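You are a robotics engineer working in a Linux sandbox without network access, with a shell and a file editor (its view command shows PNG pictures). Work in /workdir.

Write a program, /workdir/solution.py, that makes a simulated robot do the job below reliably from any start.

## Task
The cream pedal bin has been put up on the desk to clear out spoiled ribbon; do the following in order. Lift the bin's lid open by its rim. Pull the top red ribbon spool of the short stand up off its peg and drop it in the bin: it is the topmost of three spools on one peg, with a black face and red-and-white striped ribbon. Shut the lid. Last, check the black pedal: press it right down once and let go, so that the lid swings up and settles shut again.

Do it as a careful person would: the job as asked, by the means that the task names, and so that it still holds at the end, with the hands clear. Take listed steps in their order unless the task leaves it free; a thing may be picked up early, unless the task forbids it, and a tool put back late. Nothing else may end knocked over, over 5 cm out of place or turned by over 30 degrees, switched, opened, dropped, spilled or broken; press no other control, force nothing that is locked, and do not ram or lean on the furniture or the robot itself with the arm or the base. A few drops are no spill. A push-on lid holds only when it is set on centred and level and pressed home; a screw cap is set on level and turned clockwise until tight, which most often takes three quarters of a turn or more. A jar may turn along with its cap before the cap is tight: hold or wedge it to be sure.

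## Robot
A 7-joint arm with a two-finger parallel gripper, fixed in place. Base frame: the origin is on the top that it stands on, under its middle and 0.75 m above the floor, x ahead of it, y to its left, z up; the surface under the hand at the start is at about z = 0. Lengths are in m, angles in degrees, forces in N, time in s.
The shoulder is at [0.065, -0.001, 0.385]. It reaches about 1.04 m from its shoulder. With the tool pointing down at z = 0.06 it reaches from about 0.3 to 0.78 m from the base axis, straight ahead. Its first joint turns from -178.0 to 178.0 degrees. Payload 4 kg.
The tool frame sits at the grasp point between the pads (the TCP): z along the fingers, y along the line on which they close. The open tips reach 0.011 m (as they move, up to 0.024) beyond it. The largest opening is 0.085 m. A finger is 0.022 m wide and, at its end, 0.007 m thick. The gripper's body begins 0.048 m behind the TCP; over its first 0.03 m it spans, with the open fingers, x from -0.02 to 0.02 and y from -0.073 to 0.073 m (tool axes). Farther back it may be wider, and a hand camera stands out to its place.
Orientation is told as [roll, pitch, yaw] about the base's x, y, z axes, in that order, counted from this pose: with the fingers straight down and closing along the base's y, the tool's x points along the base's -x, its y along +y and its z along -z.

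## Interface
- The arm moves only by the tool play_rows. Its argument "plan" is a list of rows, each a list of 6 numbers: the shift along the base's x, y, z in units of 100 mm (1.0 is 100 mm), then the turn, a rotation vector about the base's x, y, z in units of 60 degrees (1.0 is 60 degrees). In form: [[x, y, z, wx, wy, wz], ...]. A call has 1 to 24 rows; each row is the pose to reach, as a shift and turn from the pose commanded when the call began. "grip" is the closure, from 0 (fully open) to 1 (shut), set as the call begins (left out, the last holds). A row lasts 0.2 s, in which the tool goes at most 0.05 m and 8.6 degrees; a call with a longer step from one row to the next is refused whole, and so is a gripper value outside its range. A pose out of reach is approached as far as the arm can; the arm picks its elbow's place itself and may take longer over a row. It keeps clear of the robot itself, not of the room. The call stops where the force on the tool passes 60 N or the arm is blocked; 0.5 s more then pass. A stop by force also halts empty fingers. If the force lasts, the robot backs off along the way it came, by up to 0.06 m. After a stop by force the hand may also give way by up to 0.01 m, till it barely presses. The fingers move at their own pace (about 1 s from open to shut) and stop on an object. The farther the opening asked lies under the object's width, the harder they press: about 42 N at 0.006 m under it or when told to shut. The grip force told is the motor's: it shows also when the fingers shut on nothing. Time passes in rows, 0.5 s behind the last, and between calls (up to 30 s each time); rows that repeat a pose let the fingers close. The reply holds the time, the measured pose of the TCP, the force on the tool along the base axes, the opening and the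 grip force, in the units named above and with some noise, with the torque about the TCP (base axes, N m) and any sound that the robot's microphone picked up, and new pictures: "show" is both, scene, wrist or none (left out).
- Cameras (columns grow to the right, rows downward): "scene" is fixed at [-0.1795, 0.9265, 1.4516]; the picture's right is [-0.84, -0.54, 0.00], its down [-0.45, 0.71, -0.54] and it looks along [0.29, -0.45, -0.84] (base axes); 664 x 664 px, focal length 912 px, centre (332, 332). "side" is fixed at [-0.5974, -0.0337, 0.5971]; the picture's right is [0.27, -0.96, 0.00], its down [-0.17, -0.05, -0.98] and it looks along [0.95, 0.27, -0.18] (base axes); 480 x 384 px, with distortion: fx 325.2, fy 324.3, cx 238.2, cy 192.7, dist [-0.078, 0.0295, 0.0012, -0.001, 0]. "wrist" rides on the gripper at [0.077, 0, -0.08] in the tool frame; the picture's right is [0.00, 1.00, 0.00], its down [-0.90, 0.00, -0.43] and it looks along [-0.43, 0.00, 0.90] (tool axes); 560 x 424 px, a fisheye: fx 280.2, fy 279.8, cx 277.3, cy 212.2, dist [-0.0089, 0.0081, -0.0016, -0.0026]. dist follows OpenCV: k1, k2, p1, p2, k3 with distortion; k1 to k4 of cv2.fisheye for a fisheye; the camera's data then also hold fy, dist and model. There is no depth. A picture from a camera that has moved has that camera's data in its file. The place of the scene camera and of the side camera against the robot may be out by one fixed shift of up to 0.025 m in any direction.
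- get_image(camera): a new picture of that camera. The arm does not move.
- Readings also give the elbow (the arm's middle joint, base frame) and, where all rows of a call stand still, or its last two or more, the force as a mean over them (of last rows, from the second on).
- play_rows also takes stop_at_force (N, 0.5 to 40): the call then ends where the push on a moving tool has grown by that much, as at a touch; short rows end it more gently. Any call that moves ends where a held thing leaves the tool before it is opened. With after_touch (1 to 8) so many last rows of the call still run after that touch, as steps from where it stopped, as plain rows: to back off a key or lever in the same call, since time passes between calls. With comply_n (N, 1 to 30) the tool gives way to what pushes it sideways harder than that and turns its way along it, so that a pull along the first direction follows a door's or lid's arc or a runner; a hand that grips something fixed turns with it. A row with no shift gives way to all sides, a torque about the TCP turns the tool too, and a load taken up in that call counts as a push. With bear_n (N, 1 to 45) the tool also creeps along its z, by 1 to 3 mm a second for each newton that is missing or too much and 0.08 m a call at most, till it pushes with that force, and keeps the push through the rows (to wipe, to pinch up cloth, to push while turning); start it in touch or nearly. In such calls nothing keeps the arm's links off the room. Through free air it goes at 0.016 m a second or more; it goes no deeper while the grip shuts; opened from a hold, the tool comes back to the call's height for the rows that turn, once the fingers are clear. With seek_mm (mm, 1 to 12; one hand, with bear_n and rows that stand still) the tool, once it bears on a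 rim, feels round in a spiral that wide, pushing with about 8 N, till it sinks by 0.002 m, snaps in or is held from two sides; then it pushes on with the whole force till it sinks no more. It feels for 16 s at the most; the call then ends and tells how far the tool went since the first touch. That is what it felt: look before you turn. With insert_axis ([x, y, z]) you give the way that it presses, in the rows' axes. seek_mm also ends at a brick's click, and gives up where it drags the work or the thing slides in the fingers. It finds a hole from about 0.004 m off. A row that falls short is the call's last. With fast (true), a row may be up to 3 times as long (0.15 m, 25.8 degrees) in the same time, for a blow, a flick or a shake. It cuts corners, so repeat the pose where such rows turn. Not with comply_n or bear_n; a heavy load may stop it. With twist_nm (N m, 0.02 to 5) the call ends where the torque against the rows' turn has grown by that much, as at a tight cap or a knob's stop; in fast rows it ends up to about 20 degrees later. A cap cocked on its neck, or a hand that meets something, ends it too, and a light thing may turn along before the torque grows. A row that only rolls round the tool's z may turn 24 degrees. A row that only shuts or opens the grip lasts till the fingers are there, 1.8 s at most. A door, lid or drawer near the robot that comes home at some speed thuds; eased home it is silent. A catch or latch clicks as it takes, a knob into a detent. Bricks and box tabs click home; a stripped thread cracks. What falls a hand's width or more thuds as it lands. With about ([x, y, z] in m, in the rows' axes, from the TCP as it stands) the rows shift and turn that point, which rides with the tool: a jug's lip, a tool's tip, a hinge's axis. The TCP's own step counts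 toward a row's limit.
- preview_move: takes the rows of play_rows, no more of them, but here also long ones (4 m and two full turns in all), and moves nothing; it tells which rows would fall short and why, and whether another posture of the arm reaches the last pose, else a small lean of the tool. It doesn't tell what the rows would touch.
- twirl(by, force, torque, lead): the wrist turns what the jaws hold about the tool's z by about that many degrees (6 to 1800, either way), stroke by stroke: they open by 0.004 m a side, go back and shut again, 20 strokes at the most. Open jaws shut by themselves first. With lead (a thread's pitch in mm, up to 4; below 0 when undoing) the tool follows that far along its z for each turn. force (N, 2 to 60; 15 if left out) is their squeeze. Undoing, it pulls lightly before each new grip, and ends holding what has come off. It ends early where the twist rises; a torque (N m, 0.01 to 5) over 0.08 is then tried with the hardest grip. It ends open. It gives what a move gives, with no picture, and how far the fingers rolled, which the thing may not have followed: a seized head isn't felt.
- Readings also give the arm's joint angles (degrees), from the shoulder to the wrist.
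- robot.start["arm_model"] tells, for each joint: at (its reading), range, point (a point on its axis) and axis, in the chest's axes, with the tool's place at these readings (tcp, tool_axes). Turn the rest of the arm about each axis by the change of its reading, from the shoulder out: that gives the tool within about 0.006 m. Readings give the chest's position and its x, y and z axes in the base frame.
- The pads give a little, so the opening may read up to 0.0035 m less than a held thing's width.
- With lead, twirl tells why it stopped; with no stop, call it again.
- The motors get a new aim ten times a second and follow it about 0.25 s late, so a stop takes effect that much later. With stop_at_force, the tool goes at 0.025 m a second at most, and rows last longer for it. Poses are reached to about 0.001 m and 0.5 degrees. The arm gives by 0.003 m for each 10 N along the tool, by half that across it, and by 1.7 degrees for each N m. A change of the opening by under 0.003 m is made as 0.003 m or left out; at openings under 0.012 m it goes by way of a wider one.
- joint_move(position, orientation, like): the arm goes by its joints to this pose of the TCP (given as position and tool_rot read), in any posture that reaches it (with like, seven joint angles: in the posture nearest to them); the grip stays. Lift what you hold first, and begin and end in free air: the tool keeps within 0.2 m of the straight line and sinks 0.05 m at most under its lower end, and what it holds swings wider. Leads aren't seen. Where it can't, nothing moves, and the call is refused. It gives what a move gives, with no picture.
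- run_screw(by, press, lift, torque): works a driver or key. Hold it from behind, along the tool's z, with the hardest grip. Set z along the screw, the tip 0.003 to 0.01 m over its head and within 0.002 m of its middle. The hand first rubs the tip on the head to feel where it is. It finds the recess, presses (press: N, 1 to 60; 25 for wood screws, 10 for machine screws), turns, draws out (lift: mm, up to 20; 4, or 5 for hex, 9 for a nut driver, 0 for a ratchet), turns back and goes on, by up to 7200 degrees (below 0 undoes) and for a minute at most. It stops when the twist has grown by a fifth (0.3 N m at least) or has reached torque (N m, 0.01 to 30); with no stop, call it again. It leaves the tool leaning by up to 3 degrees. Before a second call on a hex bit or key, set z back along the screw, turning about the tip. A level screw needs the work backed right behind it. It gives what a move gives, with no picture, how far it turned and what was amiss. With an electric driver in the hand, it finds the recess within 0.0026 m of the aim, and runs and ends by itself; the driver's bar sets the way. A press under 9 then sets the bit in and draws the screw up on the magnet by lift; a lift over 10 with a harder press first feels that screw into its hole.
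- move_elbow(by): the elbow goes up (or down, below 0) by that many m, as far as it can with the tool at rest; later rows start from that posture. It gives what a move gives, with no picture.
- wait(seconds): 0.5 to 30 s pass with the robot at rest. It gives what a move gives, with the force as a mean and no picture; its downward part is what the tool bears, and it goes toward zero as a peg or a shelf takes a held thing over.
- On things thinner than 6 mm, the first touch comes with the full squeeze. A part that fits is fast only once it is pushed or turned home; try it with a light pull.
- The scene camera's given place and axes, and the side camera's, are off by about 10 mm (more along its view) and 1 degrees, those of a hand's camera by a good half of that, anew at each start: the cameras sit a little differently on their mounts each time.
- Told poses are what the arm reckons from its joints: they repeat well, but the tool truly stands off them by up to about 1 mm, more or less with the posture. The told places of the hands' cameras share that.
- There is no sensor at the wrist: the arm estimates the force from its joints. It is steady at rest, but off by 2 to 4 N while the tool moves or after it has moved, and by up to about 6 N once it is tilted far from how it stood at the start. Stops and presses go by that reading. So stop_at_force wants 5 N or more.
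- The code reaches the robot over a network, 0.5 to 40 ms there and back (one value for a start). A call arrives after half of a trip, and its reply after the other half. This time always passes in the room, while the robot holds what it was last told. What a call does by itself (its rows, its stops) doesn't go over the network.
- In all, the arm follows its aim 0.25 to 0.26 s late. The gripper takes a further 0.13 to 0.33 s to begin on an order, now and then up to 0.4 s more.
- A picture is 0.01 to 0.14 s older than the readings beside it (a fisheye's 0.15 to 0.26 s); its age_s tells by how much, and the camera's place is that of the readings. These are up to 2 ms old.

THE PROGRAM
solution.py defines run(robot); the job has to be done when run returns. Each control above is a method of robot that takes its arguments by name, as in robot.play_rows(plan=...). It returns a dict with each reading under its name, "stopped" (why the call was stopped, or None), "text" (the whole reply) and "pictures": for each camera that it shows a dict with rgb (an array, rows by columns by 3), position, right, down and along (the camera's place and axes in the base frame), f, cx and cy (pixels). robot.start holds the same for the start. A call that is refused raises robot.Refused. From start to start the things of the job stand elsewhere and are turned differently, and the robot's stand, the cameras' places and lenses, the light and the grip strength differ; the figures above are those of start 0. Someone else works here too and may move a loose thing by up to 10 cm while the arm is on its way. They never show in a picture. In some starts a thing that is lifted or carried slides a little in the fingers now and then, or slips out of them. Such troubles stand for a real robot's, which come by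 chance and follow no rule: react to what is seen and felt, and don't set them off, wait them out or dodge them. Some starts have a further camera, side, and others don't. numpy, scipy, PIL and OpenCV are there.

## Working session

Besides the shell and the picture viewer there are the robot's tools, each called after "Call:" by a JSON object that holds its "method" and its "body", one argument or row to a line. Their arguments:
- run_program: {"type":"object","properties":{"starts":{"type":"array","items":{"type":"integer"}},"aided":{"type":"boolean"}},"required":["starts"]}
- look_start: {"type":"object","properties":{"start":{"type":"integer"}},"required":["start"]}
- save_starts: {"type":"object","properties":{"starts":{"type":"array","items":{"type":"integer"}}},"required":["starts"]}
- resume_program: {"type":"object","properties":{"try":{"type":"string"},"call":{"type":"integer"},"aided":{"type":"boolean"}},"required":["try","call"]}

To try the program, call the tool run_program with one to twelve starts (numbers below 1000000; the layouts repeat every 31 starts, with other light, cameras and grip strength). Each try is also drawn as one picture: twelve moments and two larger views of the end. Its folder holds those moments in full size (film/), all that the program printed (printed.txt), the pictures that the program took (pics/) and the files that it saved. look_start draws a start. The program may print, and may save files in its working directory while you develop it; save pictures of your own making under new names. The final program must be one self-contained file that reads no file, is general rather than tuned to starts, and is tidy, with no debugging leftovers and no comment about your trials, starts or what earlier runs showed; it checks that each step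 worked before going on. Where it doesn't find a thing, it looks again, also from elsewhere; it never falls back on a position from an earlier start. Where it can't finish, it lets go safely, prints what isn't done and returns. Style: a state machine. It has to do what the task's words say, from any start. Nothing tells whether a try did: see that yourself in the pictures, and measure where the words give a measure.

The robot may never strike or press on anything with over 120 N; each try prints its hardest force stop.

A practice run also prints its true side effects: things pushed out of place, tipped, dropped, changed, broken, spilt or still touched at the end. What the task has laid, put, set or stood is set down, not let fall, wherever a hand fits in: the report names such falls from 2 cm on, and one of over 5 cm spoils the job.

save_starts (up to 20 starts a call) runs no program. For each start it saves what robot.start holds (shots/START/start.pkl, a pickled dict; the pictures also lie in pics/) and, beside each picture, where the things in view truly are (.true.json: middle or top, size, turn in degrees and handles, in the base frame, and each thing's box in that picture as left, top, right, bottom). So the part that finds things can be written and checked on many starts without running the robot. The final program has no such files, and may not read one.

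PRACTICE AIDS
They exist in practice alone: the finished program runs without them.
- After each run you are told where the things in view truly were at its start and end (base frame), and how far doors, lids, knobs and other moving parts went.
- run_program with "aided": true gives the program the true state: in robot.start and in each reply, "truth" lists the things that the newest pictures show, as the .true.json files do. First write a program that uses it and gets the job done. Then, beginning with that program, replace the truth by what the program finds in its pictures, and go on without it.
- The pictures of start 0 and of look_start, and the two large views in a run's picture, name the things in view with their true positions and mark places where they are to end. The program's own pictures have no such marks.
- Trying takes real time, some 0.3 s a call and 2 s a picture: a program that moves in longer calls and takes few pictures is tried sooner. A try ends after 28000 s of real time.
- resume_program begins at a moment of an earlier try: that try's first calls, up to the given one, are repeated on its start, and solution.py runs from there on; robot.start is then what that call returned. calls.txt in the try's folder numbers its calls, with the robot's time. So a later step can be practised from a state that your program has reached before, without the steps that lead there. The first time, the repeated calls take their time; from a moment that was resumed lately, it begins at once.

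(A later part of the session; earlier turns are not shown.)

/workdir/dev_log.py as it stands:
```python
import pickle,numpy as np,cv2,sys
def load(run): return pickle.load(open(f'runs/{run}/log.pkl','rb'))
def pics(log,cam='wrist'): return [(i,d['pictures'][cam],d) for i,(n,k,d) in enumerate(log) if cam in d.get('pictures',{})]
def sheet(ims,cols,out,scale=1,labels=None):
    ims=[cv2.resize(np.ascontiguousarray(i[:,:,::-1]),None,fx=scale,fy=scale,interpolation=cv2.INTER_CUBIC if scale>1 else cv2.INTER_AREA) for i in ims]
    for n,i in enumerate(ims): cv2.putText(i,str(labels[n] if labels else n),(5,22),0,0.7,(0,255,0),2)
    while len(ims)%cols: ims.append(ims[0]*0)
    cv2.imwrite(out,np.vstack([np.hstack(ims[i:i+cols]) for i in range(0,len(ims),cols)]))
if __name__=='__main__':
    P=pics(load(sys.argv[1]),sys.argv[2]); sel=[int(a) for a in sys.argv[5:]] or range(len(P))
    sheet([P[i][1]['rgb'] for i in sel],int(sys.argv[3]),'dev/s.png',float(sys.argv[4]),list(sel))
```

Call:
{"method": "resume_program", "body": {
  "try": "008_start0",
  "call": 43,
  "aided": true
}}

```text
start 0: the program ran to its end; ended at 170 s after 88 calls; force stops 0; side effects: none; picture: runs/011_start0/film.png
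truly, at the start (base frame, m): pedal bin lid middle [0.202, 0.581, 0.363], turned to -0.0 degrees (shut 0.0, open 94.0); ribbon spool middle [0.57, -0.07, 0.071], turned -135.0 degrees; pedal bin middle [0.203, 0.582, 0.173], turned -46.0 degrees; pedal middle [0.095, 0.478, 0.039], turned to -0.0 degrees (shut 0.0, open 6.0); cradle jaw middle [0.654, -0.02, 0.397], slid to -0.0 (shut 0.0, open 0.022); bow sticker middle [0.347, 0.078, 0.176], turned -135.0 degrees; yellow backing card middle [0.42, 0.062, 0.176], turned -135.0 degrees; sticker pouch middle [0.44, 0.073, 0.176], turned -135.0 degrees; phone cradle middle [0.663, -0.084, 0.395], turned to 17.0 degrees (shut -90.0, open 90.0); thank-you card middle [0.532, 0.154, 0.177], turned -135.0 degrees; care card middle [0.528, 0.16, 0.176], turned -135.0 degrees; gift note card middle [0.535, 0.16, 0.176], turned -135.0 degrees; tissue-wrapped parcel middle [0.478, 0.107, 0.134], turned -140.0 degrees; red gift box middle [0.481, 0.103, 0.131], turned -140.0 degrees; phone holder boom middle [0.48, -0.352, 0.399], turned to 0.0 degrees (shut 0.0, open 75.0); rope handle middle [0.689, 0.037, 0.222], turned to -0.0 degrees (shut 0.0, open 178.0)
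truly, at the end (base frame, m): pedal bin lid middle [0.202, 0.582, 0.363], turned to -0.0 degrees (shut 0.0, open 94.0); ribbon spool middle [0.188, 0.567, 0.037], turned -158.0 degrees; pedal bin middle [0.203, 0.583, 0.173], turned -46.0 degrees; pedal middle [0.094, 0.479, 0.039], turned to -0.0 degrees (shut 0.0, open 6.0); bow sticker middle [0.347, 0.078, 0.176], turned -135.0 degrees
truly, parts that move: pedal bin lid turns from 0 (shut) to 94 (open) degrees: -0 at the start, -0 to 94 on the way, -0 at the end; pedal turns from 0 (shut) to 6 (open) degrees: -0 at the start, -0 to 6.5 on the way, -0 at the end; cradle jaw slides from 0 (shut) to 22 (open) mm: -0 at the start, -0 to -0 on the way, -0 at the end; phone cradle turns from -90 (shut) to 90 (open) degrees: 17 at the start, 17 to 17 on the way, 17 at the end; phone holder boom turns from 0 (shut) to 75 (open) degrees: 0 at the start, 0 to 0 on the way, 0 at the end; rope handle turns from 0 (shut) to 178 (open) degrees: -0 at the start, -0 to -0 on the way, -0 at the end; top right drawer of the white chest slides from 0 (shut) to 204 (open) mm: 0 at the start, 0 to 0 on the way, 0 at the end
 154, 34, 44] stop None {}
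   lid 39.6 pedal 3.8 bin [0.203, 0.582, 0.173] -46.0 t 153.1
press 6 t 153.8 p [0.0924, 0.4613, 0.0502] F [-0.1, 6.4, 10.5] M [-0.11, 0.06, 0.34] gap 0.0 33.4 q [49, 64, -39, 129, 155, 35, 44] stop None {'heard': 'click'}
   lid 45.1 pedal 4.3 bin [0.203, 0.582, 0.173] -46.0 t 153.8
press 7 t 154.5 p [0.0926, 0.4611, 0.0462] F [-0.5, 5.3, 8.8] M [-0.02, 0.2, 0.34] gap 0.0 33.8 q [49, 64, -38, 129, 155, 35, 45] stop None {}
   lid 55.0 pedal 5.2 bin [0.203, 0.582, 0.173] -46.0 t 154.5
press 8 t 155.2 p [0.0926, 0.4588, 0.0426] F [0.8, 4.9, 7.9] M [-0.09, 0.31, 0.29] gap 0.0 33.8 q [49, 65, -38, 129, 155, 35, 45] stop None {}
   lid 62.8 pedal 6.0 bin [0.203, 0.582, 0.173] -46.0 t 155.2
press 9 t 155.9 p [0.0927, 0.4586, 0.0401] F [2.7, 1.1, 6.7] M [-0.24, 0.29, 0.34] gap 0.0 33.8 q [49, 66, -38, 129, 156, 36, 44] stop None {}
   lid 68.2 pedal 6.5 bin [0.203, 0.582, 0.173] -46.0 t 155.9
press 10 t 156.6 p [0.0928, 0.4587, 0.04] F [3.8, -1.9, 13.2] M [-0.34, 0.29, 0.32] gap 0.0 33.8 q [49, 66, -38, 129, 156, 36, 45] stop None {}
   lid 68.2 pedal 6.5 bin [0.203, 0.582, 0.173] -46.0 t 156.6
press 11 t 157.3 p [0.0928, 0.4588, 0.0398] F [4.9, -8.4, 26.0] M [-0.48, 0.3, 0.31] gap 0.0 33.7 q [49, 66, -38, 129, 155, 35, 45] stop None {}
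   lid 68.3 pedal 6.5 bin [0.203, 0.582, 0.173] -46.0 t 157.3
press 12 t 158.1 p [0.0924, 0.4595, 0.0396] F [6.7, -14.6, 43.1] M [-0.59, 0.36, 0.19] gap 0.0 33.6 q [49, 66, -38, 129, 156, 36, 45] stop None {}
   lid 68.3 pedal 6.5 bin [0.203, 0.583, 0.173] -46.0 t 158.1
released t 159.4 p [0.0898, 0.4646, 0.0886] F [1.9, 0.3, 1.0] M [-0.08, 0.19, 0.16] gap 0.0 33.6 q [49, 57, -40, 129, 149, 29, 45] stop None {}
   lid 41.2 pedal -0.0 bin [0.203, 0.583, 0.173] -46.0 t 159.4
.0, 0.0, 0.0], [0.0, 1.0, 0.0], [0.0, 0.0, 1.0]]
heard: thud
   lid -0.0 pedal -0.0 bin [0.203, 0.583, 0.173] -46.0 t 160.4
st axes: [[1.0, 0.0, 0.0], [0.0, 1.0, 0.0], [0.0, 0.0, 1.0]]
   lid -0.0 pedal -0.0 bin [0.203, 0.583, 0.173] -46.0 t 161.4
st axes: [[1.0, 0.0, 0.0], [0.0, 1.0, 0.0], [0.0, 0.0, 1.0]]
   lid -0.0 pedal -0.0 bin [0.203, 0.583, 0.173] -46.0 t 162.4
st axes: [[1.0, 0.0, 0.0], [0.0, 1.0, 0.0], [0.0, 0.0, 1.0]]
   lid -0.0 pedal -0.0 bin [0.203, 0.583, 0.173] -46.0 t 163.5
st axes: [[1.0, 0.0, 0.0], [0.0, 1.0, 0.0], [0.0, 0.0, 1.0]]
   lid -0.0 pedal -0.0 bin [0.203, 0.583, 0.173] -46.0 t 164.5
st axes: [[1.0, 0.0, 0.0], [0.0, 1.0, 0.0], [0.0, 0.0, 1.0]]
   lid -0.0 pedal -0.0 bin [0.203, 0.583, 0.173] -46.0 t 170.3
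```

```bash
cd /workdir; cut -c1-230 runs/011_start0/printed.txt | sed 's/ q \[.*\] stop/ stop/; s/bin \[0.203, 0.582, 0.173\] -46.0//' | head -90
```

```text
(10, 40) (383, np.float64(1.09), array([ 67.,  39., -39.,  39.,  32., 100., 130.]), array([ 61.,  41., -39.,  67.,  33.,  75., 121.]), 2)
   refused [ -9.   5.   6.  64. 118. -38.  94.] [  5.  -3.  -5.  52.  95.  10. 104.]
   refused [ -9.   5.   6.  64. 118. -38.  94.] [  5.  -3.  -5.  52.  95.  10. 104.]
   refused [  3.  -1.  -0.  56. 106.  -4.  98.] [ 16.  -9. -12.  44.  79.  45. 110.]
   refused [  3.  -1.  -0.  56. 106.  -4.  98.] [ 16.  -9. -12.  44.  79.  45. 110.]
   refused [  3.  -1.  -0.  56. 106.  -4.  98.] [ 11.  -7.  -9.  47.  86.  30. 108.]
carried t 85.1 p [0.1947, 0.5754, 0.4996] F [-0.7, -0.3, 0.8] M [0.07, -0.15, -0.24] gap 0.0655 34.0 stop None {}
dropped t 88.3 p [0.1971, 0.5749, 0.3501] F [1.4, 0.8, 1.6] M [-0.18, 0.12, -0.05] gap 0.0851 0.1 stop None {'heard': 'thud'}
time: 88.3
position: [0.1971, 0.5749, 0.3501]
tool_rot: [-0.1, -9.9, 40.3]
ft_force: [1.4, 0.8, 1.6]
mean force: [1.52, 0.76, 1.31]
moment: [-0.18, 0.12, -0.05]
finger_gap: 0.0851
grasp_force: 0.1
joint angles: [60.5, 40.9, -39.6, 67.1, 33.6, 75.0, 121.4]
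elbow: [0.2002, 0.233, 0.7059]
joints allow a turn about the tool's z of: [350.0, -60.0]
chest position: [0.0001, 0.0001, 0.3849]
chest axes: [[1.0, 0.0, 0.0], [0.0, 1.0, 0.0], [0.0, 0.0, 1.0]]
heard: thud
   lid 94.0 pedal -0.0  t 89.6
{'name': 'ribbon spool', 'centre': [0.188, 0.567, 0.037], 'size': [0.068, 0.068, 0.025], 'yaw': -157.0, 'tilt': 0, 'foot_top_z': [0.024, 0.049]}
(1, 85) (47, np.float64(0.51), array([ 27.,  64., -78.,  23., -15.,  85.,  68.]), array([ -17.,   78., -112.,  123.,    9.,   22.,  148.]), 2)
pinched t 115.1 p [0.3279, 0.6662, 0.6175] F [-2.7, -1.7, 1.4] M [-0.33, -0.35, 0.19] gap 0.0051 40.0 stop None {}
arc 80 t 116.4 p [0.2823, 0.6221, 0.6158] F [0.5, -0.2, 0.9] M [-0.19, 0.05, 0.45] gap 0.0051 40.1 stop None {}
   lid 80.5 pedal -0.0  t 116.4
arc 45 t 119.1 p [0.1769, 0.5199, 0.5441] F [0.0, 0.5, 1.0] M [-0.19, -0.08, 0.66] gap 0.0051 40.0 stop None {}
   lid 45.2 pedal -0.0  t 119.1
arc 10 t 121.8 p [0.1206, 0.4666, 0.4004] F [0.8, -3.4, 1.1] M [-0.38, -0.12, 0.38] gap 0.0051 40.0 stop None {}
   lid 9.9 pedal -0.0  t 121.8
arc 1 t 123.0 p [0.1173, 0.4634, 0.358] F [-1.4, -4.4, 0.2] M [-0.16, -0.21, 0.08] gap 0.0047 39.7 stop None {}
   lid 0.9 pedal -0.0  t 123.0
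let go t 124.8 p [0.1173, 0.4634, 0.3578] F [-1.0, -0.7, 0.2] M [-0.12, -0.17, 0.04] gap 0.034 0.0 stop None {'heard': 'thud'}
   lid -0.0 pedal -0.0  t 127.4
(30, 60, 40) (10, np.float64(0.19), array([  9., -23., -14., 113., 145., -86.,  60.]), array([ 51.,  64., -35., 129., 159.,  35.,  39.]), 3)
over pedal t 147.4 p [0.0918, 0.4605, 0.1067] F [2.5, 1.6, 0.4] M [-0.36, 0.34, 0.34] gap 0.0 33.7 stop None {}
near t 148.8 p [0.0932, 0.4605, 0.0705] F [0.3, 0.0, -0.7] M [0.17, -0.21, 0.12] gap 0.0 34.1 stop None {}
press 0 t 149.5 p [0.0917, 0.4613, 0.0698] F [1.6, 2.3, 3.3] M [-0.19, -0.04, 0.27] gap 0.0 33.9 stop None {}
   lid -0.0 pedal 0.0  t 149.5
press 1 t 150.2 p [0.0921, 0.4612, 0.0694] F [1.8, -0.3, 12.4] M [-0.05, -0.02, 0.27] gap 0.0 33.7 stop None {}
   lid 0.1 pedal 0.0  t 150.2
press 2 t 150.9 p [0.0921, 0.4611, 0.0628] F [-0.1, 1.0, 14.5] M [-0.07, 0.0, 0.09] gap 0.0 34.1 stop None {}
   lid 15.2 pedal 1.5  t 150.9
press 3 t 151.6 p [0.092, 0.4612, 0.0585] F [0.3, 1.8, 12.7] M [-0.21, 0.02, 0.17] gap 0.0 33.7 stop None {}
   lid 25.6 pedal 2.4  t 151.6
press 4 t 152.3 p [0.0922, 0.4613, 0.055] F [-0.2, 4.6, 11.6] M [-0.22, 0.12, 0.29] gap 0.0 33.6 stop None {}
   lid 33.8 pedal 3.2  t 152.3
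press 5 t 153.1 p [0.0922, 0.4612, 0.0526] F [-0.9, 4.4, 11.6] M [-0.15, -0.06, 0.29] gap 0.0 33.4 stop None {}
   lid 39.6 pedal 3.8  t 153.1
press 6 t 153.8 p [0.0924, 0.4613, 0.0502] F [-0.1, 6.4, 10.5] M [-0.11, 0.06, 0.34] gap 0.0 33.4 stop None {'heard': 'click'}
   lid 45.1 pedal 4.3  t 153.8
press 7 t 154.5 p [0.0926, 0.4611, 0.0462] F [-0.5, 5.3, 8.8] M [-0.02, 0.2, 0.34] gap 0.0 33.8 stop None {}
   lid 55.0 pedal 5.2  t 154.5
press 8 t 155.2 p [0.0926, 0.4588, 0.0426] F [0.8, 4.9, 7.9] M [-0.09, 0.31, 0.29] gap 0.0 33.8 stop None {}
   lid 62.8 pedal 6.0  t 155.2
press 9 t 155.9 p [0.0927, 0.4586, 0.0401] F [2.7, 1.1, 6.7] M [-0.24, 0.29, 0.34] gap 0.0 33.8 stop None {}
   lid 68.2 pedal 6.5  t 155.9
press 10 t 156.6 p [0.0928, 0.4587, 0.04] F [3.8, -1.9, 13.2] M [-0.34, 0.29, 0.32] gap 0.0 33.8 stop None {}
   lid 68.2 pedal 6.5  t 156.6
press 11 t 157.3 p [0.0928, 0.4588, 0.0398] F [4.9, -8.4, 26.0] M [-0.48, 0.3, 0.31] gap 0.0 33.7 stop None {}
   lid 68.3 pedal 6.5  t 157.3
press 12 t 158.1 p [0.0924, 0.4595, 0.0396] F [6.7, -14.6, 43.1] M [-0.59, 0.36, 0.19] gap 0.0 33.6 stop None {}
   lid 68.3 pedal 6.5 bin [0.203, 0.583, 0.173] -46.0 t 158.1
released t 159.4 p [0.0898, 0.4646, 0.0886] F [1.9, 0.3, 1.0] M [-0.08, 0.19, 0.16] gap 0.0 33.6 stop None {}
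   lid 41.2 pedal -0.0 bin [0.203, 0.583, 0.173] -46.0 t 159.4
.0, 0.0, 0.0], [0.0, 1.0, 0.0], [0.0, 0.0, 1.0]]
heard: thud
   lid -0.0 pedal -0.0 bin [0.203, 0.583, 0.173] -46.0 t 160.4
st axes: [[1.0, 0.0, 0.0], [0.0, 1.0, 0.0], [0.0, 0.0, 1.0]]
   lid -0.0 pedal -0.0 bin [0.203, 0.583, 0.173] -46.0 t 161.4
st axes: [[1.0, 0.0, 0.0], [0.0, 1.0, 0.0], [0.0, 0.0, 1.0]]
   lid -0.0 pedal -0.0 bin [0.203, 0.583, 0.173] -46.0 t 162.4
st axes: [[1.0, 0.0, 0.0], [0.0, 1.0, 0.0], [0.0, 0.0, 1.0]]
   lid -0.0 pedal -0.0 bin [0.203, 0.583, 0.173] -46.0 t 163.5
st axes: [[1.0, 0.0, 0.0], [0.0, 1.0, 0.0], [0.0, 0.0, 1.0]]
   lid -0.0 pedal -0.0 bin [0.203, 0.583, 0.173] -46.0 t 164.5
st axes: [[1.0, 0.0, 0.0], [0.0, 1.0, 0.0], [0.0, 0.0, 1.0]]
   lid -0.0 pedal -0.0 bin [0.203, 0.583, 0.173] -46.0 t 170.3
```

```bash
cd /workdir; python3 - <<'E'
from dev_log import *
P=pics(load('008_start0')); Q=pics(load('011_start0')); print(len(Q))
sheet([P[i][1]['rgb'] for i in (5,6,8,9)]+[Q[i][1]['rgb'] for i in (0,1,2,3,5)],3,'dev/s.png',0.9)
E
```

```text
7
```

View /workdir/dev/s.png

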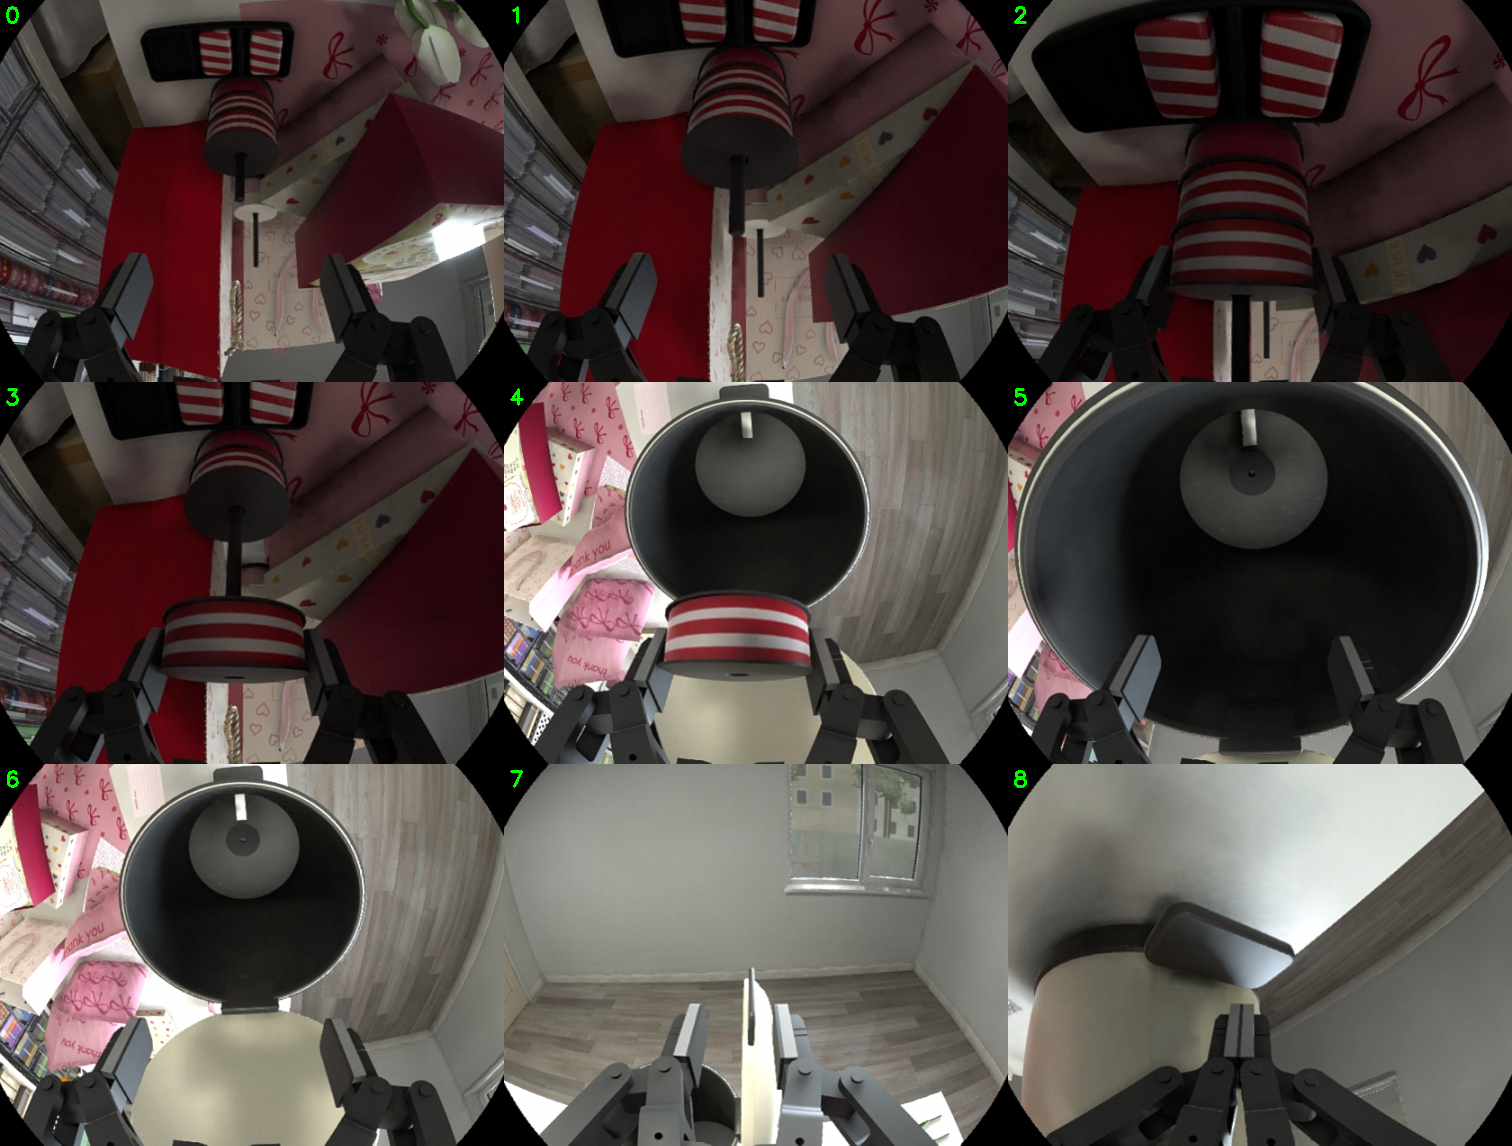

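```bash
cd /workdir; python3 - <<'E'
from dev_log import *
S=[1,2,3,5,6,8,12,13,16,17,20,21,26,27,30]
sheet([pickle.load(open(f'shots/{n}/start.pkl','rb'))['pictures']['scene']['rgb'] for n in S],5,'dev/s.png',0.52,S)
E
```

```text
(no output)
```

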